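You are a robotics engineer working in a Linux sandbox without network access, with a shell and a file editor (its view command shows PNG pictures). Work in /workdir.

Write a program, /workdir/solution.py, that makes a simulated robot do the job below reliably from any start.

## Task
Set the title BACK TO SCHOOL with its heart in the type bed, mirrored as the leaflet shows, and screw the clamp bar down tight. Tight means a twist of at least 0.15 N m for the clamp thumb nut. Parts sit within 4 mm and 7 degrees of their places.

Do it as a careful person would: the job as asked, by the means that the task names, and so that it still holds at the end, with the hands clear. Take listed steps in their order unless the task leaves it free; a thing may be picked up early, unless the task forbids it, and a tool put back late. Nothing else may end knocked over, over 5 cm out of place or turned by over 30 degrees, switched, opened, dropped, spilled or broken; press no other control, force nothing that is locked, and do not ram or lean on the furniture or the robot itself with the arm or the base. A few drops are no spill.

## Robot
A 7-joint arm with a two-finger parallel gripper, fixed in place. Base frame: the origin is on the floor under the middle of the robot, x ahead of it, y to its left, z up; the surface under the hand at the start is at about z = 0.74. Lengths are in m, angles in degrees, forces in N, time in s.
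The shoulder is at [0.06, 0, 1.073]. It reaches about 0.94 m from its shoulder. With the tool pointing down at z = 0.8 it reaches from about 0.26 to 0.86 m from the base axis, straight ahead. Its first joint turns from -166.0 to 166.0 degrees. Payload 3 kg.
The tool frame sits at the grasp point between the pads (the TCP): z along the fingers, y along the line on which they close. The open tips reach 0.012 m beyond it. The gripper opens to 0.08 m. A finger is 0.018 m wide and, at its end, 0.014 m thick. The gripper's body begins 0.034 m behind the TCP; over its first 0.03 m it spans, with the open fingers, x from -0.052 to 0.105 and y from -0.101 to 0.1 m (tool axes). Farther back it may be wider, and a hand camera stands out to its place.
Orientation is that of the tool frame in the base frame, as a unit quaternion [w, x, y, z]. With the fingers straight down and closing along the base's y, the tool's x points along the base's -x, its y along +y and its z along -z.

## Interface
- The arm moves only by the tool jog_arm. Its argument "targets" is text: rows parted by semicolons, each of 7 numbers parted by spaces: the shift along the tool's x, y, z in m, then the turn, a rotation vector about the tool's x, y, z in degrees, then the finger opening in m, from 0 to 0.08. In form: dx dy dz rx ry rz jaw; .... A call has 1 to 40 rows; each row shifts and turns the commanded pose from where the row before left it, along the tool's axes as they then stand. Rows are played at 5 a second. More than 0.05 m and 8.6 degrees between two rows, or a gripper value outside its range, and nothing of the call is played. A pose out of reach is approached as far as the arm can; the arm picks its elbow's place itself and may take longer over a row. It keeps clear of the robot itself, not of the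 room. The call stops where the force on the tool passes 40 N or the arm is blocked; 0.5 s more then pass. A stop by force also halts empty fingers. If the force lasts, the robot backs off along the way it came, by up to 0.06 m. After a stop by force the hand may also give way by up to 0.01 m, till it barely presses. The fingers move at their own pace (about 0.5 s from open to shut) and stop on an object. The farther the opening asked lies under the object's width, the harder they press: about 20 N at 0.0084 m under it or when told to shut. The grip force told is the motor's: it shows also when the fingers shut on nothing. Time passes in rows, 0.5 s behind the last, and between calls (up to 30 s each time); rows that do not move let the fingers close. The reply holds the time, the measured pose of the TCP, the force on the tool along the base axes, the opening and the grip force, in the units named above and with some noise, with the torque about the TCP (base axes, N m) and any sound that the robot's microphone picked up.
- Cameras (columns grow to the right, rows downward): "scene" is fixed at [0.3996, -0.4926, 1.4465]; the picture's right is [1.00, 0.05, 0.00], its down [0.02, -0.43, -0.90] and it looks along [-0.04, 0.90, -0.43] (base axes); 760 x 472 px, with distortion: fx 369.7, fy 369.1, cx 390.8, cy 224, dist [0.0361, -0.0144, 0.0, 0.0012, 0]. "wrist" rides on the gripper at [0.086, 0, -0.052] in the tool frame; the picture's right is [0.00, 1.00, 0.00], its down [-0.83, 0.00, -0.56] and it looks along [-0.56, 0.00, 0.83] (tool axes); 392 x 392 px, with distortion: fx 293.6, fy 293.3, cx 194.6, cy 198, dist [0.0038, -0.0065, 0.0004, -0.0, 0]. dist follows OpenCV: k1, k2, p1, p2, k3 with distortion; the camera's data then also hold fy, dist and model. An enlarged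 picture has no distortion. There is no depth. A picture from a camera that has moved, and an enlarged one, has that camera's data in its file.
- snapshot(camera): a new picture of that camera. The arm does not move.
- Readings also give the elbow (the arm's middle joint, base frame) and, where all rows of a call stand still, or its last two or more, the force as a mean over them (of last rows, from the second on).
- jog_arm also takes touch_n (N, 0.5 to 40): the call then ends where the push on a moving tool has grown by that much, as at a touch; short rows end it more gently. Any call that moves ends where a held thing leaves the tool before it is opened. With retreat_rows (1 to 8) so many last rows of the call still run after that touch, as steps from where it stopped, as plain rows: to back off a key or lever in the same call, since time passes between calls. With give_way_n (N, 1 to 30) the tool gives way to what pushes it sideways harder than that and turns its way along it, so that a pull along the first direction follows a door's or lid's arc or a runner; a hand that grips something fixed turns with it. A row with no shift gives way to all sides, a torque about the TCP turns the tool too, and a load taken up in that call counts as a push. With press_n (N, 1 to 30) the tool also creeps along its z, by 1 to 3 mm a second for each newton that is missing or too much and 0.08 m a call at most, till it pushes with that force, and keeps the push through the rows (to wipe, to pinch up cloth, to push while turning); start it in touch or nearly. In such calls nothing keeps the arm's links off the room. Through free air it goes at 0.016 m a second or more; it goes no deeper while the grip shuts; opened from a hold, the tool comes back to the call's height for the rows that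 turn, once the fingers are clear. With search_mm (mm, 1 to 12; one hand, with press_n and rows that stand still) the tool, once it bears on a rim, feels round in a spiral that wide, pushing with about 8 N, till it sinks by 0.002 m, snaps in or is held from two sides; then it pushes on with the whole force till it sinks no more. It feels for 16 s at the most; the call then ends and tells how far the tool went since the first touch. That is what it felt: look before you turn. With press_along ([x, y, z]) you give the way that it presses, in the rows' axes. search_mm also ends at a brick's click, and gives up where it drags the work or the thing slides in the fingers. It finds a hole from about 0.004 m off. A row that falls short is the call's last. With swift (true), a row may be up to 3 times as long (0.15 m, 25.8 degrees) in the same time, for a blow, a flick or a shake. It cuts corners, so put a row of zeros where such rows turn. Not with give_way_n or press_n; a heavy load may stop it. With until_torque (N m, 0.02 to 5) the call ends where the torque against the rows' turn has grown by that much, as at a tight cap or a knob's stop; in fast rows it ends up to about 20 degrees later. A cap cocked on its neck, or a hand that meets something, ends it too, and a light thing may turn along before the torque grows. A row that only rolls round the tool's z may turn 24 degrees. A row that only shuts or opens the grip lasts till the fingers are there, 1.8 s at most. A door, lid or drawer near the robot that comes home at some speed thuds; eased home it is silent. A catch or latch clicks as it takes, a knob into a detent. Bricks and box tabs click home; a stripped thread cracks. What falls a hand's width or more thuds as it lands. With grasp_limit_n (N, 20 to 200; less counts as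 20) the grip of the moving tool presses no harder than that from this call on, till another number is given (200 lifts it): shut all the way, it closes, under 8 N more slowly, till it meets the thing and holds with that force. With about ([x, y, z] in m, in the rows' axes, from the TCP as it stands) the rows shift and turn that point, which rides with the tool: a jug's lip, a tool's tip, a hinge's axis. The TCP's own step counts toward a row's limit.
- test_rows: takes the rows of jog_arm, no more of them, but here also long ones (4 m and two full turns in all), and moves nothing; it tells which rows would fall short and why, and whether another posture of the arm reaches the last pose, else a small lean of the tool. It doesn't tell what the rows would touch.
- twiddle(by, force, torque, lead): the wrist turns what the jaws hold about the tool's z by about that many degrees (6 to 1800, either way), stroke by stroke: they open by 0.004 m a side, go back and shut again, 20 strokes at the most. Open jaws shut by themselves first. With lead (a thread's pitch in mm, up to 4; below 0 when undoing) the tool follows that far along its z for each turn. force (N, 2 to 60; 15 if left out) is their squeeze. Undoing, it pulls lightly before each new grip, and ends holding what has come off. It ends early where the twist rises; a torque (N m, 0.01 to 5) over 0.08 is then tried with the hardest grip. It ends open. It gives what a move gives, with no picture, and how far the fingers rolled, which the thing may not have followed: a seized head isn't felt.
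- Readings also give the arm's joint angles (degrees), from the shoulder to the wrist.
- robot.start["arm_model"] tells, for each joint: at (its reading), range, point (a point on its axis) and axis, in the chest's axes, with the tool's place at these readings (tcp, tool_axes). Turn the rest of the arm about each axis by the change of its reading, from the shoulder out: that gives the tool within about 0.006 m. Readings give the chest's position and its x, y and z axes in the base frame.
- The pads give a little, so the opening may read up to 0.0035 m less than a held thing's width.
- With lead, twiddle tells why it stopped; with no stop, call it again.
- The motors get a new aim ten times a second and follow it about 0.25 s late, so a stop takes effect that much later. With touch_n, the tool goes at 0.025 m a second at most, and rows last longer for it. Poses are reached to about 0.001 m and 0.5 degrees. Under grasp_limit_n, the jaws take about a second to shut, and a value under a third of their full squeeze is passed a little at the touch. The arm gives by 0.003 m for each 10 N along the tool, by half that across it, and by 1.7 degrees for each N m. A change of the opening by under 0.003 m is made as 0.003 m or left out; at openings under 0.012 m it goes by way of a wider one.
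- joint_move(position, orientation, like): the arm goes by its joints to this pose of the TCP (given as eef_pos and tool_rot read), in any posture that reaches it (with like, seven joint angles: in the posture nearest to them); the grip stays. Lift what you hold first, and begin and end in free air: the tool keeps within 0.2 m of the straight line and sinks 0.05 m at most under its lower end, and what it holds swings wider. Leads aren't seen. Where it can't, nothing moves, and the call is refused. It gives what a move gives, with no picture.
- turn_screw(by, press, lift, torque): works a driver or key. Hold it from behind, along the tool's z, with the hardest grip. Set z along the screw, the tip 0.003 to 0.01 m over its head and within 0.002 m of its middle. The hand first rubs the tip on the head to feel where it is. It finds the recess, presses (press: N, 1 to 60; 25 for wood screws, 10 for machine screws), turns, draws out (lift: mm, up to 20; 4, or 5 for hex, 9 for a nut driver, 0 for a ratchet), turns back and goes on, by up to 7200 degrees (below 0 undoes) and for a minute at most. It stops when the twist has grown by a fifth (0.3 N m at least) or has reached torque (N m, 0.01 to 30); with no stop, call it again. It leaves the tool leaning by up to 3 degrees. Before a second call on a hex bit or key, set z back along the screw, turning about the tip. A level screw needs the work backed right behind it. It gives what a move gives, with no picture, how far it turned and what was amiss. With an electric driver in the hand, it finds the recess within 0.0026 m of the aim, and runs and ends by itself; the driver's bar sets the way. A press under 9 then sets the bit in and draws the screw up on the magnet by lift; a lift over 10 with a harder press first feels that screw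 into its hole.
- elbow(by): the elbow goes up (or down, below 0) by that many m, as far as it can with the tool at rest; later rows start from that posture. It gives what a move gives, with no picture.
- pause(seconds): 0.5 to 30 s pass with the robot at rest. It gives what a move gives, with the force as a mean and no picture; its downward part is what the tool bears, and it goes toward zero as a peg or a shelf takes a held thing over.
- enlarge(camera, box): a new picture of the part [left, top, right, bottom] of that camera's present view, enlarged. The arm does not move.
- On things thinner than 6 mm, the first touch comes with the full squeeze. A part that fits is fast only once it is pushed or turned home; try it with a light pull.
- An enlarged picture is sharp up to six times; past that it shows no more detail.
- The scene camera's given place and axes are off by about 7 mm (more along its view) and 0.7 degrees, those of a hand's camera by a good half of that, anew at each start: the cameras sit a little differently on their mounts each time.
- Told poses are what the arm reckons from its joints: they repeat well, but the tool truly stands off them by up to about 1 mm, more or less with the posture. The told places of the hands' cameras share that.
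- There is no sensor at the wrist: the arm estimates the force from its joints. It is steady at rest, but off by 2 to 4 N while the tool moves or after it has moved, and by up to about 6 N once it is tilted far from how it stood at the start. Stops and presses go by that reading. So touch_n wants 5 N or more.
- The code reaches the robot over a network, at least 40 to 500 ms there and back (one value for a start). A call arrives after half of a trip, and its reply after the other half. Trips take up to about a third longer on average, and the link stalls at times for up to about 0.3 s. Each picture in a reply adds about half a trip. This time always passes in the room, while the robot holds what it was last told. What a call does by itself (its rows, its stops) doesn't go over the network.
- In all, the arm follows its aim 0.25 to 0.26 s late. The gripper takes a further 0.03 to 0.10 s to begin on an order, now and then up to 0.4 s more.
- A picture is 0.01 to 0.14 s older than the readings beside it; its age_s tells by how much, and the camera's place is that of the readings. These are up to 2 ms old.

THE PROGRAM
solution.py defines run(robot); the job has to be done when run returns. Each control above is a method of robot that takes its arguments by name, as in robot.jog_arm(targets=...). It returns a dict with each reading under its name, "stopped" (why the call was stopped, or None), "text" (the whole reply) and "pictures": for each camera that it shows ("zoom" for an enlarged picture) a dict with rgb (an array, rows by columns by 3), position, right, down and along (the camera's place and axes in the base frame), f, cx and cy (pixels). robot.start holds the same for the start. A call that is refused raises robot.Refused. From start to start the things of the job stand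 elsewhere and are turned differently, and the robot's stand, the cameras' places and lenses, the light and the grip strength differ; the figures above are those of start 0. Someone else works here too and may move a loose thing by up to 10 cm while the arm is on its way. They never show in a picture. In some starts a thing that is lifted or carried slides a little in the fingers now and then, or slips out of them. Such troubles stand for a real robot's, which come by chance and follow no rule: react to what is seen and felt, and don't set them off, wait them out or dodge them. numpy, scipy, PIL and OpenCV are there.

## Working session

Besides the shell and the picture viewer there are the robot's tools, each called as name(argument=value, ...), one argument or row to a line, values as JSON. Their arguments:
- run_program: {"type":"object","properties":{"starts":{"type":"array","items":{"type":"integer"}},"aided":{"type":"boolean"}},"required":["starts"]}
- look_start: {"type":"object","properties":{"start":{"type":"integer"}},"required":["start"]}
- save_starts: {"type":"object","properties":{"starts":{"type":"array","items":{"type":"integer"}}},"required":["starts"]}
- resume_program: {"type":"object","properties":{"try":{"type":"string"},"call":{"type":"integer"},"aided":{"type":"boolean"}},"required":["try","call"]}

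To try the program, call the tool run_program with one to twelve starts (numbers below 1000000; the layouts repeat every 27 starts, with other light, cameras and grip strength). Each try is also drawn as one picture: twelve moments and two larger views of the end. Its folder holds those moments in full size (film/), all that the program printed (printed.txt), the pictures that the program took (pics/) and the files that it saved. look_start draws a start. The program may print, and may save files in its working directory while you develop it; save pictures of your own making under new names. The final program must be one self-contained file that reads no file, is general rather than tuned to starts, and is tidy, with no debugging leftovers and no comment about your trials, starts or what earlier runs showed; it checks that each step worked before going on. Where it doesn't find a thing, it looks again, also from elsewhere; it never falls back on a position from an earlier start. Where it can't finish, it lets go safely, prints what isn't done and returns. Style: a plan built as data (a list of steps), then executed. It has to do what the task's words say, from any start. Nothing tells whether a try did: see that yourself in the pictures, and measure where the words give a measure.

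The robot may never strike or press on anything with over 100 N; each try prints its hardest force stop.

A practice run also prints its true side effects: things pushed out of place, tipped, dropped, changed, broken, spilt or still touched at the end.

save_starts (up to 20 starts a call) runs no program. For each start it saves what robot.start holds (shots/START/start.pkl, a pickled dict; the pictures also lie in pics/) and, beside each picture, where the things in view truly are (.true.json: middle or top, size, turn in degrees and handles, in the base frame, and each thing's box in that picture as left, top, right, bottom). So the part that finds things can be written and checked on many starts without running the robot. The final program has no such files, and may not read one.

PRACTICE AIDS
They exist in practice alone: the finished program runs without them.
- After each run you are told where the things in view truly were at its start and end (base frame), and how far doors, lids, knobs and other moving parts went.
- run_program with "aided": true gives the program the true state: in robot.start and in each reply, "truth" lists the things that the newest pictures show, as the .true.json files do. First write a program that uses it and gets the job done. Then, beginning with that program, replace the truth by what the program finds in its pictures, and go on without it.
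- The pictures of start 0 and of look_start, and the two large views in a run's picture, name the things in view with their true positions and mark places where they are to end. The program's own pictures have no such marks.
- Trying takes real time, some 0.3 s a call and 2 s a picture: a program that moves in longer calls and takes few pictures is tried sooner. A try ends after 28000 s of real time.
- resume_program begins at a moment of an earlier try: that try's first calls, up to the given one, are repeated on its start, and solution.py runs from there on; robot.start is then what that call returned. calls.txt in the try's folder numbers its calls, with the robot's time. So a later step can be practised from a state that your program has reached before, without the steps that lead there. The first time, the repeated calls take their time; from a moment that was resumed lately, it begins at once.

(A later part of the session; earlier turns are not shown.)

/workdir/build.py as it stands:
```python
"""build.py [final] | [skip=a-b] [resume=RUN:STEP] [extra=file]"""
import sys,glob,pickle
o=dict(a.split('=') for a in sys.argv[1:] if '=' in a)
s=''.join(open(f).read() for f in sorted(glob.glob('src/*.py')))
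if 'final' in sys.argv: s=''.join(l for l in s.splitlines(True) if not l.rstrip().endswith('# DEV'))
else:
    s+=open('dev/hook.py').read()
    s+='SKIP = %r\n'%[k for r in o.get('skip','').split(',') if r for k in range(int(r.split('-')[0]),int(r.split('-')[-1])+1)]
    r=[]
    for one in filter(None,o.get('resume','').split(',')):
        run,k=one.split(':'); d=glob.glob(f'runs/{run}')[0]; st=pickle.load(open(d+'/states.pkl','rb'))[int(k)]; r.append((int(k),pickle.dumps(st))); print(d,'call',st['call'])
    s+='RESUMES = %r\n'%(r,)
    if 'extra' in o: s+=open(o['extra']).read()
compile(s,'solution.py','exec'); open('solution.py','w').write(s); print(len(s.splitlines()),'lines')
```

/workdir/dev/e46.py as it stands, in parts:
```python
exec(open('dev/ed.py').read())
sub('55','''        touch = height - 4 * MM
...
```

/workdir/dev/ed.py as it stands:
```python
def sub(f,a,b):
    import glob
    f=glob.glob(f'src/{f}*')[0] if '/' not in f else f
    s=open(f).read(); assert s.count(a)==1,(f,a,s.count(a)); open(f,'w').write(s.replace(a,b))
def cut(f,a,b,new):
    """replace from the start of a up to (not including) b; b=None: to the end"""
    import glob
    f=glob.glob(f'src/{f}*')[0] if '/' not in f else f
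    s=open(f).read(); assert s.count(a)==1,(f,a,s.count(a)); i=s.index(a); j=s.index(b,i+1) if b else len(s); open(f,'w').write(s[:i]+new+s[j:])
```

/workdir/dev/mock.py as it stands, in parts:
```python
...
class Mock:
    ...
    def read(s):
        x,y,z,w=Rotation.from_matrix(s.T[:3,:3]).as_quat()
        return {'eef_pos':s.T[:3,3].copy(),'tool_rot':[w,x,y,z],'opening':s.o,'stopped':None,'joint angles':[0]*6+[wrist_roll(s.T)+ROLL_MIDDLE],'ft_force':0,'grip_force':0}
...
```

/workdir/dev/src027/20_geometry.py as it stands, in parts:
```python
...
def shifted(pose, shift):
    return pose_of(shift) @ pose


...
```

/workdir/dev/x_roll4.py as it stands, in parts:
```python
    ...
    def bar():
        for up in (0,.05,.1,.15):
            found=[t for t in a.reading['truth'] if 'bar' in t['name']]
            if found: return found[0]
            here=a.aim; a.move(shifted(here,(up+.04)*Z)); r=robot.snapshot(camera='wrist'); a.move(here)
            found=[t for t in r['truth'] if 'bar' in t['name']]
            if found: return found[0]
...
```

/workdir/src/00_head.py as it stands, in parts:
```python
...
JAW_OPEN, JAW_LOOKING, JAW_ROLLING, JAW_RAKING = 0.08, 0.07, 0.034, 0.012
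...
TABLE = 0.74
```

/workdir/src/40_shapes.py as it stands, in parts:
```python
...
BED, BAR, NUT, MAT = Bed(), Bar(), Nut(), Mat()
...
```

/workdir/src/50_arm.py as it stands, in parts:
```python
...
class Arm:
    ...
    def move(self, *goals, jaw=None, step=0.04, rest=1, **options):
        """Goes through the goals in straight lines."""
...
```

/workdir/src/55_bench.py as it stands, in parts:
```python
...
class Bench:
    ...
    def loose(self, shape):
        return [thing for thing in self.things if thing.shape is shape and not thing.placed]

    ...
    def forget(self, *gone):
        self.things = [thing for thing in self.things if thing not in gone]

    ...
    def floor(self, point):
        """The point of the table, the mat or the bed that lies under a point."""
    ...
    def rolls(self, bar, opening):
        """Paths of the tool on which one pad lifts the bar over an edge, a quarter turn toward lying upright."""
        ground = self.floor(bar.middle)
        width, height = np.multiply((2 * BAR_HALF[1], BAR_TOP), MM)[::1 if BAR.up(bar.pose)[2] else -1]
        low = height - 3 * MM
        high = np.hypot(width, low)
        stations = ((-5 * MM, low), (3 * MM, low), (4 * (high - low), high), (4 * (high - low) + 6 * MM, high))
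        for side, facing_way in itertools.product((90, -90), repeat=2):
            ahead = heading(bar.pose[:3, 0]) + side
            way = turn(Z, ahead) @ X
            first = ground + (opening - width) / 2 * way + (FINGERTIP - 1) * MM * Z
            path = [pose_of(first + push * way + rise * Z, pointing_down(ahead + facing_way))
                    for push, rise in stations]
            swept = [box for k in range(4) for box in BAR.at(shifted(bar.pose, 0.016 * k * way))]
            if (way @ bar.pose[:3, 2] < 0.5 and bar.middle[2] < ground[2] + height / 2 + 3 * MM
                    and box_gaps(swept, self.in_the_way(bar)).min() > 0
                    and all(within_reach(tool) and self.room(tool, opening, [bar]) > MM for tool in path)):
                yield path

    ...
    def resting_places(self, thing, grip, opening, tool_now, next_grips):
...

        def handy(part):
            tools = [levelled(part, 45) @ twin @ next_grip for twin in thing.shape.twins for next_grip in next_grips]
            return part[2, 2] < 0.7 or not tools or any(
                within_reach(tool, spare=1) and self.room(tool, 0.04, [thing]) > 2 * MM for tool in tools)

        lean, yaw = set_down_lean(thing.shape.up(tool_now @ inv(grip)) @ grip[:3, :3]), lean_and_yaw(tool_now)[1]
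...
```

```bash
cd /workdir && cut -c1-200 runs/032_start195/notes.txt | head -60; grep -c roll runs/032_start195/notes.txt; cat src/60_looking.py
```

```text
#427 PRINT no truth
#427 ===== 18 lay the clamp bar on robot 630s real 34s
#430 steel [] None
#434 identify N@[620.  279.1 755.7] yaw -89.8 tilt 1.5 m 0.87
#435 identify E@[553.3 278.5 759. ] yaw -90.5 tilt 1.0 m 0.88
#436 identify nut@[611.2  27.8 750.5] yaw 119.9 tilt 0.5 m 0.91
#449 identify nut@[705.  157.9 752.1] yaw 120.0 tilt 0.4 m 0.90
#452 steel [np.float64(0.77), np.float64(0.79)] bed@[511.7 -85.6 758.7] yaw 20.4 tilt 1.3 m 0.79
#452 steel [np.float64(0.7), np.float64(0.49), np.float64(0.75), np.float64(0.65), np.float64(0.67), np.float64(0.46), np.float64(0.7), np.float64(0.59), np.float64(0.6), np.float64(0.44), np.float64(
#456 grasp False [0.04 0.   0.5 ] [ 0. -0. -1.] 0.028 0.3347
#458 examine bar@[430.5 159.  745.5] yaw -89.6 tilt 179.8 m 0.63 [ 0.91 -0.48  1.68 -0.01 -0.63 -0.17]
#463 roll [ 434.53  158.13  761.    127.73 -126.83    0.  ] [-0.23 -0.16 -0.24 -0.16 -0.   -0.08] [-1.0, 0.3, -0.4]
#469 steel [np.float64(0.73), np.float64(0.52), np.float64(0.77), np.float64(0.68), np.float64(0.68), np.float64(0.43), np.float64(0.71), np.float64(0.54), np.float64(0.57), np.float64(0.41), np.float
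#473 grasp False [-0.15  0.    0.5 ] [ 0.  0. -1.] 0.028 0.3499
#475 examine bar@[448.7 159.4 745.3] yaw -88.9 tilt 179.8 m 0.65 [-1.2  -0.01  3.38  0.01  1.22  0.03]
#480 roll [ 444.65  158.23  761.    128.45 -126.1     0.  ] [ 0.25 -0.49 -0.16 -0.    0.16  0.17] [-0.2, -2.7, 0.2]
#486 steel [] None
#490 identify E@[553.3 278.6 758.2] yaw -90.3 tilt 0.4 m 0.84
#491 identify N@[618.1 278.6 758.1] yaw -90.3 tilt 0.7 m 0.85
#504 identify nut@[611.3  28.2 750.5] yaw 90.0 tilt 0.3 m 0.92
#508 identify nut@[705.7 157.7 749.9] yaw 120.0 tilt 0.6 m 0.85
#508 steel [np.float64(0.78), np.float64(0.79)] bed@[511.6 -85.8 758.7] yaw 20.4 tilt 1.3 m 0.79
#508 steel [np.float64(0.76), np.float64(0.51), np.float64(0.8), np.float64(0.66), np.float64(0.68), np.float64(0.46), np.float64(0.7), np.float64(0.63), np.float64(0.58), np.float64(0.38), np.float64
#512 grasp False [0.03 0.   0.5 ] [ 0. -0. -1.] 0.028 0.3335
#514 examine bar@[429.4 159.1 745.5] yaw -89.0 tilt 179.9 m 0.65 [ 0.37 -0.66  1.46 -0.   -0.38 -0.11]
#519 roll [ 433.43  158.37  761.    128.34 -126.21    0.  ] [ 0.09 -0.12  0.   -0.08 -0.08  0.15] [-1.1, 1.0, 1.0]
#525 steel [np.float64(0.74), np.float64(0.47), np.float64(0.78), np.float64(0.69), np.float64(0.57), np.float64(0.41), np.float64(0.67), np.float64(0.53), np.float64(0.69), np.float64(0.43), np.float
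#529 grasp False [-0.08  0.    0.5 ] [ 0.  0. -1.] 0.028 0.3491
#531 examine bar@[447.3 159.1 745.5] yaw -88.8 tilt 179.9 m 0.66 [-0.52 -0.11  2.17  0.01  0.61 -0.01]
#536 roll [ 443.33  158.17  761.    128.64 -125.9     0.  ] [-0.24 -0.31 -0.51  0.08 -0.08  0.02] [0.6, -0.3, 1.7]
#542 steel [] None
#546 identify E@[554.  279.1 756.6] yaw -89.9 tilt 1.4 m 0.86
#559 identify nut@[611.9  28.3 749.4] yaw 120.0 tilt 0.5 m 0.88
#560 identify nut@[705.5 158.3 751.4] yaw -120.0 tilt 0.2 m 0.90
#564 identify N@[619.8 278.3 757.5] yaw -90.4 tilt 4.6 m 0.85
#564 steel [np.float64(0.73), np.float64(0.76)] bed@[512.1 -85.7 758.7] yaw 20.4 tilt 1.3 m 0.76
#564 steel [np.float64(0.68), np.float64(0.46), np.float64(0.75), np.float64(0.61), np.float64(0.64), np.float64(0.41), np.float64(0.69), np.float64(0.55), np.float64(0.62), np.float64(0.45), np.float
#568 grasp False [-0.3   0.    1.01] [ 0.  0. -1.] 0.028 0.3319
#570 examine bar@[430.2 159.2 745.5] yaw -88.8 tilt 179.9 m 0.64 [ 1.26 -1.8   6.65  0.01  3.01  0.5 ]
#575 roll [ 434.19  158.52  761.    128.56 -125.99    0.  ] [ 0.25 -0.   -0.35 -0.08 -0.24  0.02] [1.3, 0.1, 0.7]
#581 steel [np.float64(0.74), np.float64(0.47), np.float64(0.78), np.float64(0.69), np.float64(0.66), np.float64(0.43), np.float64(0.63), np.float64(0.54), np.float64(0.69), np.float64(0.44), np.float
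#585 grasp False [-0.21  0.    1.  ] [ 0.  0. -1.] 0.028 0.3484
#587 examine bar@[447.5 159.2 745.6] yaw -88.6 tilt 179.7 m 0.66 [-1.5  -0.12  4.18  0.01  1.86  0.08]
#592 roll [ 443.47  158.12  761.    128.83 -125.71    0.  ] [ 0.39 -0.19 -0.01 -0.    0.16 -0.05] [-1.2, -0.7, 2.3]
#598 steel [] None
#602 identify N@[619.1 279.1 757.1] yaw -90.0 tilt 1.3 m 0.89
#603 identify E@[553.7 278.8 757.9] yaw -90.5 tilt 0.8 m 0.89
#616 identify nut@[611.5  28.6 749.3] yaw 29.8 tilt 1.3 m 0.86
#617 identify nut@[704.8 157.9 752.1] yaw 179.9 tilt 0.6 m 0.90
#620 steel [np.float64(0.76), np.float64(0.77)] bed@[511.9 -85.6 758.7] yaw 20.4 tilt 1.3 m 0.77
#620 steel [np.float64(0.72), np.float64(0.5), np.float64(0.77), np.float64(0.63), np.float64(0.61), np.float64(0.46), np.float64(0.63), np.float64(0.53), np.float64(0.68), np.float64(0.43), np.float6
#624 grasp False [-0.18  0.    1.  ] [ 0.  0. -1.] 0.028 0.3312
#626 examine bar@[428.  159.  745.2] yaw -88.7 tilt 179.8 m 0.65 [ 0.33 -1.09  4.07  0.01  1.64  0.2 ]
#631 roll [ 431.96  157.98  761.    128.74 -125.8     0.  ] [-0.23  0.53  0.36 -0.16 -0.    0.35] [0.2, -0.5, 1.2]
#637 steel [np.float64(0.75), np.float64(0.53), np.float64(0.78), np.float64(0.68), np.float64(0.59), np.float64(0.43), np.float64(0.6), np.float64(0.54), np.float64(0.69), np.float64(0.43), np.float6
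#641 grasp False [0.05 0.   0.5 ] [ 0. -0. -1.] 0.028 0.3507
#643 examine bar@[448.7 159.5 745.8] yaw -88.6 tilt 180.0 m 0.66 [ 0.08 -0.13  1.34 -0.   -0.46 -0.09]
#648 roll [ 444.67  158.96  761.    128.84 -125.7     0.  ] [ 0.37 -0.18 -0.9   0.08 -0.08 -0.04] [0.0, -2.8, 2.0]
#651 PRINT lay the clamp bar on: the bar could not be brought into the hand
#654 steel [] None
48
# --------------------------------------------------------------------------------------
# Looking for things
# --------------------------------------------------------------------------------------


class Looker:
    """Takes the hand camera around the bench and keeps track of what it finds."""

    def __init__(self, robot):
        self.robot, self.arm = robot, Arm(robot)
        self.bench = None
        self.held, self.grip = None, None  # what the fingers hold, and the tool's pose in its frame
        self.surveys = 0

    def way_to(self, goal, *beyond):
        """The lowest route to a pose that is clear and within reach, with the poses beyond it; or None."""
        others = self.bench.fixtures() + self.bench.boxes([self.held])

        def clear(tool):
            load = self.held.shape.at(tool @ inv(self.grip)) if self.held else []
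            fingers = [(tool, *box) for box in finger_boxes(self.arm.opening)]
            return box_gaps(fingers + HAND.at(tool) + load, others).min() > 0.012

        for height in TABLE + np.array([0.08, 0.13, 0.2, 0.3]):
            route = self.arm.route(goal, height)
            if all(clear(between(a, b, share)) for a, b in zip(route, route[1:-1]) for share in (0.25, 0.5, 0.75, 1)):
                return route if self.arm.reaches(route + list(beyond)) else None
        return None

    def go(self, *goals, **options):
        stopped = self.arm.move(*goals, **{"step": 0.025 if self.held else 0.04, "rest": 2, **options})
        if stopped:
            raise Setback(f"the arm was stopped ({stopped})")

    def travel(self, *choices):
        """Goes to the first of these poses that there is a way to."""
        for goal in filter(within_reach, choices):
            route = self.way_to(goal)
            if route:
                return self.go(*route)
        raise Setback("the hand finds no clear way")

    def face(self, target, distance, yaw, slant):
        self.travel(*(viewpoint(target, distance, yaw + swivel, slant + more)
                      for swivel in (0, wrap(bearing(target) - yaw)) for more in (0, 8, 16, 24)))

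    def calibrate(self):
        """Finds how the hand camera sits on its mount from where it sees the fingertips."""
        self.arm.set_jaw(0.05)
        opening = self.arm.opening
        views = [self.arm.look(apply(self.arm.pose, [0, side * (opening / 2 + 0.008), -0.002]), 0.023)
                 for side in (-1, 1)]
        for view in views:
            view.pose, view.screens = CAMERA_MOUNT, []
        guesses = [pose_of(np.multiply(shift, MM)) for shift in itertools.product(range(-9, 10, 4), repeat=3)]
        pose, support = best_fit(views, Fingers(opening), guesses, (4, 4, 4, 0.4, 0.4, 0.4),
                                 (2, 1.2, 0.7, 0.4, 0.2, 0.1))
        note("calib", md(pose), support)  # DEV
        if support < 0.65:
            self.go(shifted(self.arm.aim, [0.03, 0, 0.03]))
            raise Setback("the fingertips do not stand out in the hand camera's picture")
        self.arm.correction = inv(pose @ CAMERA_MOUNT) @ CAMERA_MOUNT

    def locate_mat(self):
        height, width = self.robot.start["pictures"]["scene"]["rgb"].shape[:2]
        mat = find_mat(View(self.robot.enlarge(camera="scene", box=[0, 0, width, height])["pictures"]["zoom"]))
        if mat is None:
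            self.go(shifted(self.arm.aim, 0.08 * Z))
            raise Setback("the cutting mat is not in sight")
        self.bench = Bench(mat)
        views = []
        for x in sorted((-0.22, 0.22), key=lambda x: norm(apply(mat, x * X) - self.arm.pose[:3, 3])):
            self.face(apply(mat, [x, -0.08, 0]), 0.42, heading(mat[:3, 1]), 12)
            views.append(self.arm.look())
        mat, support = fit_edges(views, MAT, mat, (20, 20, 0.01, 0.001, 0.001, 3), (20, 12, 6, 3, 1.5))
        note("mat", md(inv(self.bench.mat) @ mat), support)  # DEV
        if support < 0.5:
            raise Setback("the hand camera does not find the mat's edges")
        self.bench.mat = mat
        self.arm.cast += np.median(np.concatenate([view.warmth[view.teal] for view in views])) + 0.04

    def survey(self):
        """Looks over the whole work area, each time from somewhat different places."""
        bench = self.bench
        bench.things = [thing for thing in bench.things if thing.placed or thing in (self.held, bench.bed)]
        aside = 0.04 * np.sin(2.0 * self.surveys)
        self.surveys += 1
        side = np.sign(apply(inv(bench.mat), self.arm.pose[:3, 3])[0])
        views = []
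        for x, y in ((1, -0.22), (0, -0.22), (-1, -0.22), (-1, 0.05), (0, 0.05), (1, 0.05)):
            target = apply(bench.mat, [0.3 * side * x + aside, y + aside / 2, 0])
            self.face(target, 0.38, heading(bench.mat[:3, 1]) + 500 * aside, 10 + 10 * (y > 0))
            views.append(self.glance())
        self.find_bed(views)
        self.find_bar(views)

    def find_bed(self, views):
        """Looks for the bed where it was and anywhere else in these views."""
        bench, bed = self.bench, self.bench.bed
        guesses = [bench.laid_flat(BED, guess @ way) for guess in steel_places(views, BED, bench.mat, bench.fixtures())
                   for way in (np.eye(4), HALF_TURN)] + [thing.pose for thing in bench.loose(BED)]
        if any(thing.placed for thing in bench.things):
            guesses = [guess for guess in guesses if guess[:3, 0] @ bed.pose[:3, 0] > 0]
        fits = [fit_steel([view.behind(bench.bed_load(guess)) for view in views], BED, guess, ROUGH_FIT)
                for guess in guesses]
        best = max(fits, key=lambda fit: fit.match, default=None)
        note("steel", [round(f.match, 2) for f in fits], best)  # DEV
        if best and best.match > 0.45 and not bed:
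            bench.things.append(best)
        elif best and best.match > 0.45 and np.abs(best.corners - bed.corners).max() > 5 * MM:
            bench.move_bed(best.pose)

    def find_bar(self, views):
        """Looks for the bar anywhere in these views, unless it is known where it is."""
        bench = self.bench
        if any(thing.shape is BAR for thing in bench.things):
            return
        skip = bench.fixtures() + [box for bed in bench.loose(BED) for box in BED.at(bed.pose, 3 * MM)]
        fits = [fit_steel(views, BAR, guess, ROUGH_FIT)
                for place in steel_places(views, BAR, bench.mat, skip) for guess in BAR.on_each_face(place)]
        best = max(fits, key=lambda fit: fit.match, default=None)
        note("steel", [round(f.match, 2) for f in fits], best)  # DEV
        if best and best.match > FAIR_MATCH:
            bench.things.append(bench.ground(best, best.middle + Z))

    def side_view(self, thing, distance):
        """Looks at the whole of the bed or the bar from its long side."""
        outward = bearing(thing.middle) + 20
        self.face(thing.middle, distance, outward + wrap(heading(thing.pose[:3, 1]) - outward, 180), 25)
        return self.glance()

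    def look(self, points=None, margin=0.0):
        view = self.arm.look(points, margin)
        return view.behind(self.held.shape.at(view.tool @ inv(self.grip), 2 * MM)) if self.held else view

    def glance(self):
        """Takes in the whole view, and brings what is known of the small things up to date."""
        view = self.look()
        self.forget_missing(view)
        self.name_new(view)
        return view

    def forget_missing(self, view):
        bench = self.bench
        for thing in list(bench.things):
            if thing.placed or thing is self.held or thing.shape in (BED, BAR, REST):
                continue
            plain = view.shows(thing.corners).all() and view.behind(bench.boxes([thing])).shows(thing.middle)[0]
            if plain and view.warm[view.outline(thing.boxes)].mean() < 0.25:
                note("gone", thing)  # DEV
                bench.forget(thing)

    def name_new(self, view):
        """Enters what stands at each red, brass or wooden patch (of so many square mm) that nothing known explains."""
        bench = self.bench
        wood = view.wood & ~view.outline(bench.mat_rim())
        for mask, least in ((view.red, 12), (view.brass, 80), (wood, 60)):
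            for blob in blobs(mask & ~view.outline(view.screens), 4):
                seed = view.onto_plane(blob.mean(0), (TABLE + 0.018) * Z)
                pixel = view.scale(seed) * MM
                if len(blob) < least * pixel**2 or not self.in_plain_sight(view, seed):
                    continue
                fresh = view.warm & ~view.outline(bench.boxes([self.held, bench.bed, *bench.loose(REST)], 4 * MM))
                if fresh[blob[:, 1], blob[:, 0]].mean() < 0.5:
                    continue
                near = np.argwhere(fresh)[:, ::-1]
                near = near[norm(near - blob.mean(0), axis=1) < 22 * pixel]
                small = mask is wood and len(near) < 330 * pixel**2
                ground = bench.floor(view.onto_plane(near.mean(0), bench.floor(seed) + (4 if small else 10) * MM * Z))
                if not small and self.in_plain_sight(view, ground + 12 * MM * Z):
                    self.add(self.identify(ground))
                elif small and ground[2] > TABLE:
                    self.add(Thing(REST, pose_of(ground, bench.mat[:3, :3])))

    def in_plain_sight(self, view, point):
        around = np.vstack([along_circle(point + rise * MM * Z, 18 * MM, 8)[0] for rise in (-8, 8)])
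        return (self.bench.in_work_area(point) and view.scale(point) > 500 and unit(view.eye - point)[2] > 0.5
                and view.shows(around).all() and view.behind(self.bench.fixtures()).shows(point)[0])

    def close_up(self, point, thing=None):
        """An enlarged picture of what stands at a point, with the blocks and nuts around it screened off."""
        around = [other for other in self.bench.things if isinstance(other.shape, (Block, Nut))
                  and other not in (thing, self.held) and norm(other.middle - point) > 0.013]
        return self.look(point, 0.032).behind([box for other in around for box in other.boxes])

    def identify(self, ground):
        view = self.close_up(ground + 0.012 * Z)
        over = view.outline(LUMP.at(pose_of(ground))) & ~view.outline(view.screens)
        if view.brass[over].sum() > 80 * (view.scale(ground) * MM) ** 2 > 2 * view.red[over].sum():
            thing = recognise_nut(view, ground)
        else:
            thing = recognise_block(view, ground, BLOCKS.values())
        note("identify", thing)  # DEV
        if thing.match > FAIR_MATCH and norm(thing.middle - ground) < 0.04:
            return self.bench.ground(thing, view.eye)
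        return Thing(LUMP, pose_of(ground), 0.0, legible=False)

    def add(self, new):
        """Enters a thing in place of what was thought to stand there."""
        same = [thing for thing in self.bench.standing_with(new) if thing is not self.held]
        if not any(thing.placed for thing in same) and not (same and new.shape is REST):
            self.bench.forget(*same)
            self.bench.things.append(new)

    def examine(self, thing, side_views):
        """Measures a thing from close by, and the bar in side views as well; tells whether it is still there."""
        wide = self.glance()
        if thing not in self.bench.things:
            return False
        if thing.shape is BAR:
            views = [view.behind(self.bench.boxes([thing, self.bench.bed])) for view in side_views + [wide]]
            seen = max((fit_steel(views, BAR, shifted(guess, rise * MM * Z), ROUGH_FIT + FINE_FIT)
                        for guess in BAR.on_each_face(thing.pose) for rise in (-6, 0, 6)), key=lambda fit: fit.match)
        else:
            view, ground = self.close_up(thing.middle, thing), self.bench.floor(thing.middle)
            if thing.shape is NUT:
                seen = max(fit_nut(view, thing.pose), recognise_nut(view, ground), key=lambda fit: fit.match)
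            else:
                seen = polish(view, fit_block(view, thing.shape, thing.pose))
                if seen.match < GOOD_MATCH or not thing.legible:
                    seen = max(seen, recognise_block(view, ground, BLOCKS.values()), key=lambda fit: fit.match)
                seen = reread(view, seen)
        note("examine", seen, md(inv(thing.pose) @ seen.pose))  # DEV
        if seen.match < FAIR_MATCH:
            self.bench.forget(thing)
            return False
        thing.shape, thing.pose, thing.legible = seen.shape, levelled(seen.pose, 1.2), seen.legible
        if thing.shape in (BAR, NUT):
            self.bench.ground(thing, wide.eye, 3 * MM)
        if thing.shape is not BAR:
            self.find_rests(view, thing)
        return True

    def find_rests(self, view, thing):
        """Enters the wooden rests that stand so near a thing that only a close-up tells them from it."""
        bench = self.bench
        known = view.outline(bench.boxes([thing], 4 * MM) + view.screens + bench.mat_rim()).astype(np.uint8)
        cv2.fillConvexPoly(known, cv2.convexHull(view.project(thing.corners).astype(np.int32)), 1)
        pixel = view.scale(thing.middle) * MM
        warm = ((view.wood | view.red) & (view.redness > 0.05) & (known == 0)).astype(np.uint8)
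        for blob in blobs(cv2.morphologyEx(warm, cv2.MORPH_OPEN, np.ones((int(2.5 * pixel) | 1,) * 2)), 25 * pixel**2):
            ground = bench.floor(view.onto_plane(blob.mean(0), bench.floor(thing.middle) + 6 * MM * Z))
            if ground[2] > TABLE and len(blob) < 300 * pixel**2 and not view.red[blob[:, 1], blob[:, 0]].any():
                note("rest beside", thing, ground * 1000)  # DEV
                bench.things.append(Thing(REST, pose_of(ground, bench.mat[:3, :3])))

    def find(self, shape):
        """The nearest loose thing that is, or may be, of this shape; looks further afield until there is one."""
        def candidates():
            sure = [thing for thing in self.bench.loose(shape) if thing.legible]
            unread = [thing for thing in self.bench.things if isinstance(thing.shape, Block) and not thing.legible]
            return sure or (self.bench.loose(shape) or unread) * isinstance(shape, Block)

        for search in (self.look_around, self.visit_lumps, self.survey, self.visit_lumps):
            if not candidates():
                search()
        if not candidates():
            raise Setback(f"the {shape.name} is nowhere to be seen")
        return min(candidates(), key=lambda thing: norm(thing.middle - self.bench.bed.middle))

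    def look_around(self):
        """Looks down, from higher up, on the place under the hand."""
        below = self.bench.floor(self.arm.pose[:3, 3])
        self.face(below, 0.33, bearing(below), 12)
        self.find_bar([self.glance()])

    def visit_lumps(self):
        for lump in self.bench.loose(LUMP):
            self.face(lump.middle, 0.2, bearing(lump.middle) + 50, 25)
            self.bench.forget(lump)
            self.glance()
```

```bash
cd /workdir && python3 - <<'E'
exec(open('dev/ed.py').read())
sub('55','''        """Paths of the tool on which one pad lifts the bar over an edge, a quarter turn toward lying upright."""
        ground = self.floor(bar.middle)
''','''        """Paths of the tool on which one pad lifts the bar over an edge, a quarter turn toward lying upright."""
        ground = self.floor(bar.middle)
        if ground[2] == TABLE:  # only the mat grips the edge
            return
''')
sub('55','''        def handy(part):
            tools =''','''        def handy(part):
            if thing.shape is BAR and part[2, 2] < 0.7:
                thing.pose = part
                return any(self.rolls(thing, JAW_ROLLING))
            tools =''')
E
cat > dev/x_forgetbar.py <<'E'
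_u=_unpack
def _unpack(job,s):
    _u(job,s); a=job.arm; a.aim=a.pose; b=job.bench
    b.forget(*b.loose(BAR))
    a.move(shifted(a.aim,.04*Z),jaw=.034)
E
sed -n 1,45p runs/032_start195/calls.txt | tr '\n' ';'; python3 build.py resume=027_start195:18 skip=20-24 extra=dev/x_forgetbar.py
```

```text
1 0.1 s snapshot;2 1.5 s jog_arm;3 1.6 s enlarge;4 1.8 s enlarge;5 4.8 s enlarge;6 5.0 s test_rows;7 7.7 s jog_arm;8 7.8 s enlarge;9 7.9 s test_rows;10 11.7 s jog_arm;11 11.8 s enlarge;12 12.1 s test_rows;13 14.3 s jog_arm;14 14.4 s enlarge;15 14.6 s enlarge;16 15.6 s enlarge;17 16.7 s enlarge;18 17.9 s enlarge;19 19.1 s enlarge;20 20.5 s test_rows;21 23.9 s jog_arm;22 24.0 s enlarge;23 24.2 s test_rows;24 27.6 s jog_arm;25 27.7 s enlarge;26 27.9 s enlarge;27 29.2 s enlarge;28 31.1 s enlarge;29 32.5 s enlarge;30 34.0 s test_rows;31 36.6 s jog_arm;32 36.7 s enlarge;33 36.9 s enlarge;34 38.6 s test_rows;35 41.6 s jog_arm;36 41.8 s enlarge;37 41.9 s enlarge;38 43.5 s enlarge;39 45.2 s enlarge;40 46.9 s enlarge;41 48.6 s enlarge;42 50.4 s enlarge;43 51.6 s enlarge;44 52.9 s test_rows;45 55.9 s jog_arm;runs/027_start195 call 402
2159 lines
```

```bash
cd /workdir && sed -n 410,445p runs/032_start195/calls.txt | tr '\n' ';'; grep -n "only the mat grips" solution.py; tail -8 solution.py | cut -c1-150
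```

```text
410 588.1 s jog_arm;411 590.5 s jog_arm;412 592.0 s jog_arm;413 593.5 s jog_arm;414 593.6 s snapshot;415 594.9 s jog_arm;416 595.0 s snapshot;417 596.0 s jog_arm;418 601.3 s jog_arm;419 603.2 s jog_arm;420 604.6 s jog_arm;421 606.6 s jog_arm;422 610.2 s jog_arm;423 611.6 s jog_arm;424 613.9 s jog_arm;425 615.1 s jog_arm;426 616.1 s jog_arm;427 617.3 s jog_arm;428 617.4 s snapshot;429 618.5 s jog_arm;430 620.0 s jog_arm;431 620.1 s snapshot;432 621.7 s jog_arm;433 623.5 s jog_arm;434 623.7 s snapshot;435 625.9 s jog_arm;436 628.3 s jog_arm;437 628.4 s snapshot;438 630.9 s jog_arm;439 631.0 s test_rows;440 634.2 s jog_arm;441 634.3 s enlarge;442 634.7 s test_rows;443 637.0 s jog_arm;444 637.1 s enlarge;445 637.2 s enlarge;1220:        if ground[2] == TABLE:  # only the mat grips the edge
    note("=====", number, step and step.title, "robot %ds real %ds" % (_D["clock"], time.time() - _D["t0"]))
SKIP = [20, 21, 22, 23, 24]
RESUMES = [(18, b'\x80\x04\x95\xab\x11\x00\x00\x00\x00\x00\x00}\x94(\x8c\x04corr\x94\x8c\x16numpy._core.multiarray\x94\x8c\x0c_reconstruct\x94\x93\x94
_u=_unpack
def _unpack(job,s):
    _u(job,s); a=job.arm; a.aim=a.pose; b=job.bench
    b.forget(*b.loose(BAR))
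    a.move(shifted(a.aim,.04*Z),jaw=.034)
```

resume_program(
  try="032_start195",
  call=426,
  aided=true,
)

```text
start 195: the program ran to its end; ended at 889 s after 134 calls; force stops 0; side effects: none; picture: runs/033_start195/film.png
truly, at the start (base frame, m): steel type bed middle [0.513, -0.086, 0.759], turned 20.0 degrees; letter b type block middle [0.621, 0.086, 0.758], turned -64.0 degrees; letter a type block middle [0.397, -0.381, 0.752], turned 105.0 degrees; letter c type block middle [0.765, -0.032, 0.758], turned 117.0 degrees; letter k type block middle [0.505, 0.25, 0.758], turned -25.0 degrees; heart type block middle [0.505, -0.362, 0.758], turned 97.0 degrees; letter t type block middle [0.628, -0.424, 0.758], turned -177.0 degrees; letter o type block middle [0.573, 0.081, 0.758], turned -127.0 degrees; letter s type block middle [0.707, 0.046, 0.758], turned -74.0 degrees; letter c type block middle [0.524, 0.066, 0.758], turned 121.0 degrees; letter h type block middle [0.606, -0.266, 0.758], turned -69.0 degrees; letter o type block middle [0.552, 0.216, 0.758], turned 149.0 degrees; letter o type block middle [0.676, -0.348, 0.758], turned -11.0 degrees; letter l type block middle [0.742, -0.11, 0.758], turned 138.0 degrees; black clamp bar middle [0.67, -0.05, 0.759], turned -90.0 degrees; clamp thumb nut middle [0.706, 0.158, 0.751], turned 8.0 degrees
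truly, at the end (base frame, m): steel type bed middle [0.513, -0.086, 0.759], turned 20.0 degrees; letter b type block middle [0.561, -0.045, 0.768], turned 20.0 degrees; letter a type block middle [0.544, -0.051, 0.768], turned 20.0 degrees; letter c type block middle [0.549, -0.095, 0.768], turned 20.0 degrees; letter k type block middle [0.509, -0.064, 0.767], turned 20.0 degrees; heart type block middle [0.489, -0.071, 0.766], turned 20.0 degrees; letter t type block middle [0.471, -0.078, 0.766], turned 20.0 degrees; letter o type block middle [0.451, -0.086, 0.766], turned -158.0 degrees; letter s type block middle [0.564, -0.089, 0.768], turned 20.0 degrees; letter c type block middle [0.526, -0.058, 0.767], turned 20.0 degrees; letter h type block middle [0.531, -0.101, 0.767], turned 20.0 degrees; letter o type block middle [0.513, -0.108, 0.767], turned -160.0 degrees; letter o type block middle [0.495, -0.114, 0.766], turned 20.0 degrees; letter l type block middle [0.477, -0.121, 0.766], turned 20.0 degrees; black clamp bar middle [0.512, -0.086, 0.768], turned -160.0 degrees; clamp thumb nut middle [0.612, 0.028, 0.751], turned 146.0 degrees
The title is set and clamped.
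```

```bash
cd /workdir && grep -v -e steel -e identify -e settle runs/033_start195/notes.txt | cut -c1-170
```

```text
#404 ===== 18 lay the clamp bar on robot 617s real 21s
#433 grasp False [0.09 0.   0.5 ] [ 0. -0. -1.] 0.028 0.3346
#435 examine bar@[430.5 159.5 745.6] yaw -89.6 tilt 179.9 m 0.63 [ 0.53 -0.27  2.2  -0.01 -0.96 -0.26]
#436 grasp False [-0.01  0.    0.5 ] [ 0.  0. -1.] 0.028 0.3349
#439 shut 0.0157 0.016 37.9 [-0.35 -1.02 -0.02 -0.24 -0.08 -0.07]
#441 set down [648.34 111.55 758.52] [ 0.  0. -1.]
#443 stopped: stopped in row 12: the force on the tool changed by as much as was asked; the commanded pose now lies on the row's line, as far along as the tool got
#443 down [-0.11 -0.38 -0.12  0.04 -0.16  0.08] stopped in row 12: the force on the tool changed by as much as was asked; the commanded pose now lies on the row's line, a
#450 grasp False [-0.02 -0.    0.5 ] [ 0. -0. -1.] 0.028 0.5223
#452 examine bar@[647.5 112.8 751.8] yaw -59.7 tilt 179.9 m 0.79 [-1.7   0.43  0.83 -0.04  0.03  0.06]
#457 roll [651.31 114.26 767.   156.16 -89.53   0.  ] [-0.18  0.56 -0.29  0.    0.   -0.16] [-0.8, -0.9, 1.7]
#467 grasp False [0.  7.  6.5] [ 0. -0. -1.] 0.02 0.5491
#469 examine bar@[675.3 126.8 758.8] yaw -60.1 tilt 90.0 m 0.81 [ 1.93  4.72 -0.66 -0.   -0.11  2.6 ]
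#470 grasp False [0.32 6.99 6.5 ] [ 0. -0. -1.] 0.02 0.5494
#473 shut 0.0125 0.013 37.8 [ 0.25  0.12  0.1  -0.06 -0.1   0.01]
#475 set down [648.8  110.75 760.88] [-0.05 -0.   -1.  ]
#477 stopped: stopped in row 10: the force on the tool changed by as much as was asked; the commanded pose now lies on the row's line, as far along as the tool got
#477 down [-0.18 -0.36 -5.53 -0.04  0.37  0.06] stopped in row 10: the force on the tool changed by as much as was asked; the commanded pose now lies on the row's line, a
#484 grasp False [0.05 7.   6.5 ] [ 0.  0. -1.] 0.025 0.521
#486 examine bar@[647.8 112.4 755.3] yaw -60.3 tilt 90.0 m 0.77 [-1.53 -4.23  0.35  0.04 -0.11  0.57]
#491 roll [652.84 114.74 770.   155.67 -90.36   0.  ] [ 0.17 -0.19  0.11  0.02  0.26 -0.01] [-1.8, -1.1, 1.0]
#501 grasp True [22.  0. 18.] [ 0.  0. -1.] 0.028 0.5424
#503 examine bar@[661.8 120.9 751.6] yaw -60.2 tilt 0.3 m 0.77 [ 0.21  0.29 -0.9   0.    0.25  0.12]
#504 grasp True [22.  0. 18.] [ 0.  0. -1.] 0.028 0.5431
#507 shut 0.0155 0.016 38.3 [-0.12 -0.21  0.27 -0.06 -0.1  -0.19]
#511 bed [-0.01  0.75  0.7  -0.03  0.07 -0.13] 0.7804
#512 in hand [-1.12  0.03  0.   -0.   -0.   -0.09] 0.8224 0.0155
#523 lower 14.28 [ 0.01 -0.02 14.58  0.03 -0.    0.34] [-0.4, -0.8, -0.1]
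#526 ===== 19 seat the clamp bar robot 877s real 282s
#532 study [-0.18 -0.8  -0.53 -0.1   0.05  0.05] [-0.   -0.   -2.14 -0.43 -1.19 -0.  ] 0.821
#534 bar [-0.63  0.15  0.7  -0.63 -0.51  0.98] 0.8251
#534 PRINT The title is set and clamped.
#534 ===== 25 None robot 884s real 289s
```

```bash
cd /workdir && cat src/20_geometry.py src/30_vision.py
```

```text
# --------------------------------------------------------------------------------------
# Poses (4 x 4 matrices) and boxes
# --------------------------------------------------------------------------------------


def pose_of(position=(0, 0, 0), rotation=None):
    pose = np.eye(4)
    pose[:3, 3] = position
    if rotation is not None:
        pose[:3, :3] = rotation
    return pose


def turn(axis, degrees):
    return Rotation.from_rotvec(np.radians(degrees) * np.asarray(axis, float)).as_matrix()


def from_twist(twist):
    return pose_of(twist[:3], Rotation.from_rotvec(twist[3:]).as_matrix())


def to_twist(pose):
    return np.r_[pose[:3, 3], Rotation.from_matrix(pose[:3, :3]).as_rotvec()]


def apply(pose, points):
    return np.asarray(points, float) @ pose[:3, :3].T + pose[:3, 3]


def shifted(pose, shift):
    return pose_of(shift) @ pose


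def unit(vectors):
    return vectors / np.maximum(norm(vectors, axis=-1, keepdims=True), 1e-12)


def heading(vector):
    return np.degrees(np.arctan2(vector[1], vector[0]))


def wrap(angle, period=360.0):
    return (angle + period / 2) % period - period / 2


def angle_between(a, b):
    return np.degrees(np.arctan2(norm(np.cross(a, b)), np.dot(a, b)))


def swing(a, b):
    """The shortest rotation that takes direction a to direction b."""
    return turn(unit(np.cross(a, b)), angle_between(a, b))


def levelled(pose, within):
    """The pose set upright if it leans by less than so many degrees."""
    if angle_between(pose[:3, 2], Z) > within:
        return pose
    return pose_of(pose[:3, 3], swing(pose[:3, 2], Z) @ pose[:3, :3])


def box_edges(low, high):
    """The twelve edges of a box, each with the normals of the two faces that meet there."""
    bounds, axes = np.array([low, high], float), np.eye(3)
    for along, i, j in itertools.product(range(3), (0, 1), (0, 1)):
        a, b = (along + 1) % 3, (along + 2) % 3
        ends = bounds.copy()
        ends[:, a], ends[:, b] = bounds[i, a], bounds[j, b]
        yield ends, axes[a] * (2 * i - 1), axes[b] * (2 * j - 1)


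def box_corners(low, high):
    return np.array(list(itertools.product(*zip(low, high))), float)


def box_distance(points, low, high):
    return norm(np.maximum(0, np.maximum(np.subtract(low, points), np.subtract(points, high))), axis=-1)


def behind_box(points, eye, low, high):
    """Tells for each point whether the box hides it from the eye."""
    way = eye - points
    way = np.where(np.abs(way) < 1e-9, 1e-9, way)
    a, b = (np.asarray(low) - points) / way, (np.asarray(high) - points) / way
    return np.maximum(np.minimum(a, b).max(1), 0) < np.minimum(np.maximum(a, b).min(1), 1)


def along_lines(lines, spacing, trim=0.0):
    """Sample points on straight lines, and the direction of the line at each."""
    points, tangents = [np.zeros((0, 3))], [np.zeros((0, 3))]
    for a, b in np.asarray(lines, float):
        length, way = norm(b - a), unit(b - a)
        count = max(1, round((length - 2 * trim) / spacing))
        at = trim + (np.arange(count) + 0.5) / count * (length - 2 * trim)
        points.append(a + at[:, None] * way)
        tangents.append(np.tile(way, (count, 1)))
    return np.vstack(points), np.vstack(tangents)


def along_circle(centre, radius, count):
    angle = np.linspace(0, 2 * np.pi, count, endpoint=False)
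    outward = np.c_[np.cos(angle), np.sin(angle), np.zeros(count)]
    return centre + radius * outward, np.cross(Z, outward)


def joined(*samples):
    return np.vstack([s[0] for s in samples]), np.vstack([s[1] for s in samples])


def box_gaps(first, second):
    """How far each box (pose, low, high) of one list is at least from each of another; below 0 they overlap."""
    def unpack(boxes):
        poses, lows, highs = (np.array(column) for column in zip(*boxes))
        axes = poses[:, :3, :3].transpose(0, 2, 1)
        return poses[:, :3, 3] + np.einsum("nk,nki->ni", (lows + highs) / 2, axes), axes, (highs - lows) / 2

    (centre_a, axes_a, half_a), (centre_b, axes_b, half_b) = unpack(first), unpack(second)
    apart = centre_b[None] - centre_a[:, None]
    gaps = norm(apart, axis=2) - norm(half_a, axis=1)[:, None] - norm(half_b, axis=1)
    i, j = np.nonzero(gaps < 0.04)
    crosses = np.cross(axes_a[i, :, None], axes_b[j, None]).reshape(-1, 9, 3)
    ways = np.concatenate([axes_a[i], axes_b[j], unit(crosses + 1e-6 * Z)], axis=1)
    spans = np.concatenate([axes_a[i] * half_a[i, :, None], axes_b[j] * half_b[j, :, None]], axis=1)
    reach = np.abs(ways @ spans.transpose(0, 2, 1)).sum(2)
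    gaps[i, j] = (np.abs(np.einsum("nwi,ni->nw", ways, apart[i, j])) - reach).max(1)
    return gaps


HALF_TURN = pose_of(rotation=turn(Z, 180))


# --------------------------------------------------------------------------------------
# Pictures, and fitting a shape's edges to them
# --------------------------------------------------------------------------------------


class View:
    """An undistorted picture with the pose of the camera that took it."""

    def __init__(self, picture, correction=np.eye(4), cast=0.0):
        self.rgb = np.asarray(picture["rgb"])
        self.size = np.array(self.rgb.shape[1::-1])
        self.f = picture["f"]
        self.centre = np.array([picture["cx"], picture["cy"]]) - 0.5
        u, _, v = np.linalg.svd(np.array([picture[k] for k in ("right", "down", "along")]).T)
        self.told = pose_of(picture["position"], u @ v)
        self.pose = self.told @ correction
        self.tool = self.told @ inv(CAMERA_MOUNT)
        self.smooth = cv2.GaussianBlur(self.rgb.astype(np.float32), (0, 0), 0.7)
        logs = np.log(self.smooth + 8)
        self.redness = logs[..., 0] - logs[..., 1]
        self.warmth = logs[..., 1] - logs[..., 2] + 0.12 * (logs[..., 1] - np.log(200)) - cast
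        self.red = self.redness > 0.58
        self.teal = (self.redness < -0.15) & (self.smooth[..., 1] > 30)
        self.brass = (self.warmth > 0.62) & ~self.red
        self.wood = (self.warmth > 0.21) & ~self.red & ~self.brass
        self.warm = self.red | self.brass | self.wood
        self.glare = self.smooth[..., 1] > max(190, 0.93 * self.smooth[..., 1].max())
        self.screens = []  # boxes (pose, low, high) that hide whatever lies behind them

    def behind(self, boxes):
        """The same view with more screens."""
        view = copy.copy(self)
        view.screens = self.screens + boxes
        return view

    @property
    def eye(self):
        return self.pose[:3, 3]

    def project(self, points):
        local = (np.asarray(points, float) - self.eye) @ self.pose[:3, :3]
        return local[..., :2] / np.maximum(local[..., 2:], 1e-3) * self.f + self.centre

    def onto_plane(self, pixels, point, normal=Z):
        flat = (np.asarray(pixels, float) - self.centre) / self.f
        rays = flat @ self.pose[:3, :2].T + self.pose[:3, 2]
        return self.eye + rays * (np.dot(point - self.eye, normal) / (rays @ normal))[..., None]

    def frames(self, points):
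        pixels = self.project(points)
        return ((pixels >= 3) & (pixels < self.size - 3)).all(1)

    def shows(self, points):
        points = np.atleast_2d(points)
        shown = self.frames(points)
        for pose, low, high in self.screens:
            back = inv(pose)
            shown &= ~behind_box(apply(back, points), apply(back, self.eye), low, high)
        return shown

    def outline(self, boxes):
        """The mask of the pixels that these boxes cover."""
        mask = np.zeros(self.rgb.shape[:2], np.uint8)
        for pose, low, high in boxes:
            pixels = np.clip(self.project(apply(pose, box_corners(low, high))), -2e4, 2e4)
            cv2.fillConvexPoly(mask, cv2.convexHull(np.round(pixels).astype(np.int32)), 1)
        return mask > 0

    def scale(self, point):
        """Pixels per metre at a point."""
        return self.f / max(0.02, np.dot(point - self.eye, self.pose[:3, 2]))


def sample(image, pixels):
    pixels = pixels.astype(np.float32)
    return cv2.remap(image, pixels[..., 0], pixels[..., 1], cv2.INTER_LINEAR, borderMode=cv2.BORDER_REPLICATE)


def blobs(mask, least=1):
    """The pixels (column, row) of each connected part of a mask, largest first."""
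    count, labels, stats, _ = cv2.connectedComponentsWithStats(mask.astype(np.uint8))
    order = sorted(range(1, count), key=lambda k: -stats[k, cv2.CC_STAT_AREA])
    return [np.argwhere(labels == k)[:, ::-1] for k in order if stats[k, cv2.CC_STAT_AREA] >= least]


class EdgeSearch:
    """What a view shows near one kind of a shape's lines: colour steps, dark grooves or the borders of red."""

    KINDS = ("edges", "grooves", "borders")

    def __init__(self, view, shape, pose, reach, kind):
        points, tangents = getattr(shape, kind)(apply(inv(pose), view.eye))
        shown = view.shows(apply(pose, points))
        self.view, self.points = view, points[shown]
        if not shown.any():
            return
        world = apply(pose, self.points)
        self.scales = view.f / ((world - view.eye) @ view.pose[:3, 2])
        self.pixels = view.project(world)
        along = unit(view.project(world + 1e-4 * tangents[shown] @ pose[:3, :3].T) - self.pixels)
        self.across = along[:, ::-1] * [1, -1]
        half = int(np.clip(reach * np.median(self.scales), 3, 80)) + 4
        offsets = np.arange(-half, half + 1.0)
        line = self.pixels[:, None] + self.across[:, None] * offsets[:, None]
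        colours = np.mean([sample(view.smooth, line + k * along[:, None]) for k in (-3, -1.5, 0, 1.5, 3)], axis=0)
        if kind == "grooves":
            width = max(0.8, 0.3 * MM * np.median(self.scales))
            step = np.maximum(0, np.diff(gaussian_filter1d(colours.sum(2), width), 2) * (1 + width**2))
        else:
            step = norm(colours[:, 2:] - colours[:, :-2], axis=2)
        before, here, after = step[:, :-2], step[:, 1:-1], step[:, 2:]
        peak = (here >= before) & (here > after) & (here > 0.2 * maximum_filter1d(here, 11))
        if kind == "borders":
            redness = sample(view.redness, line)
            inside, outside = redness[:, 4:], redness[:, :-4]
            peak &= (inside > 0.45) & (outside < 0.6) & (inside > outside + 0.15)
        faint = 2.0 + 0.03 * colours.mean(axis=(1, 2))[:, None]
        strength = np.where(peak, here**2 / (here**2 + faint**2) * np.minimum(here / (8 * faint), 1) ** 0.5, 0)
        at = offsets[2:-2] + 0.5 * (before - after) / np.where(peak, before - 2 * here + after, -1e9)
        best = np.argsort(-strength, axis=1)[:, :8]
        self.strength = np.take_along_axis(strength, best, 1)
        self.at = np.take_along_axis(at, best, 1)

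    def offsets(self, pose):
        return ((self.view.project(apply(pose, self.points)) - self.pixels) * self.across).sum(1)

    def match(self, pose, spread):
        """For each sample: how far off its edge lies, in pixels, and how surely there is one."""
        gaps = self.at - self.offsets(pose)[:, None]
        width = np.maximum(spread * self.scales, 0.8)[:, None]
        weights = self.strength * np.exp(-0.5 * (gaps / width) ** 2)
        total = weights.sum(1)
        return (weights * gaps).sum(1) / (total + 1e-9), total / (total + 0.12)

    def slopes(self, pose):
        here = self.offsets(pose)
        return np.column_stack([(self.offsets(pose @ nudge) - here) / 1e-5 for nudge in NUDGES])


NUDGES = [from_twist(1e-5 * row) for row in np.eye(6)]


def fit_edges(views, shape, pose, doubt, spreads):
    """Moves a shape from a guessed pose until its edges lie on those in the views.

    doubt tells how far off the guess may be (mm along, then degrees about, the shape's axes);
    spreads tells, round by round, how far from its edge a sample may lie (mm).
    Returns the pose and the share of the shape's edges that the views bear out.
    """
    guess = pose
    stiffness = np.diag(1 / np.r_[np.multiply(doubt[:3], MM), np.radians(doubt[3:])] ** 2)
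    support = 0.0
    for spread in np.multiply(spreads, MM):
        searches = [EdgeSearch(view, shape, pose, 3 * spread, kind) for view in views for kind in EdgeSearch.KINDS]
        searches = [search for search in searches if len(search.points)]
        if sum(len(search.points) for search in searches) < 20:
            return pose, 0.0
        slopes = [search.slopes(pose) for search in searches]
        for _ in range(5):
            matrix, pull, sureness = stiffness.copy(), stiffness @ to_twist(inv(pose) @ guess), []
            for search, slope in zip(searches, slopes):
                gap, sure = search.match(pose, spread)
                weight = sure / np.maximum(spread * search.scales, 1.0) ** 2
                matrix += slope.T @ (slope * weight[:, None])
                pull += slope.T @ (gap * weight)
                sureness.append(sure)
            pose = pose @ from_twist(np.linalg.solve(matrix, pull))
            support = float(np.concatenate(sureness).mean())
    return pose, support


def best_fit(views, shape, guesses, doubt, spreads):
    return max((fit_edges(views, shape, guess, doubt, spreads) for guess in guesses), key=lambda fit: fit[1])
```

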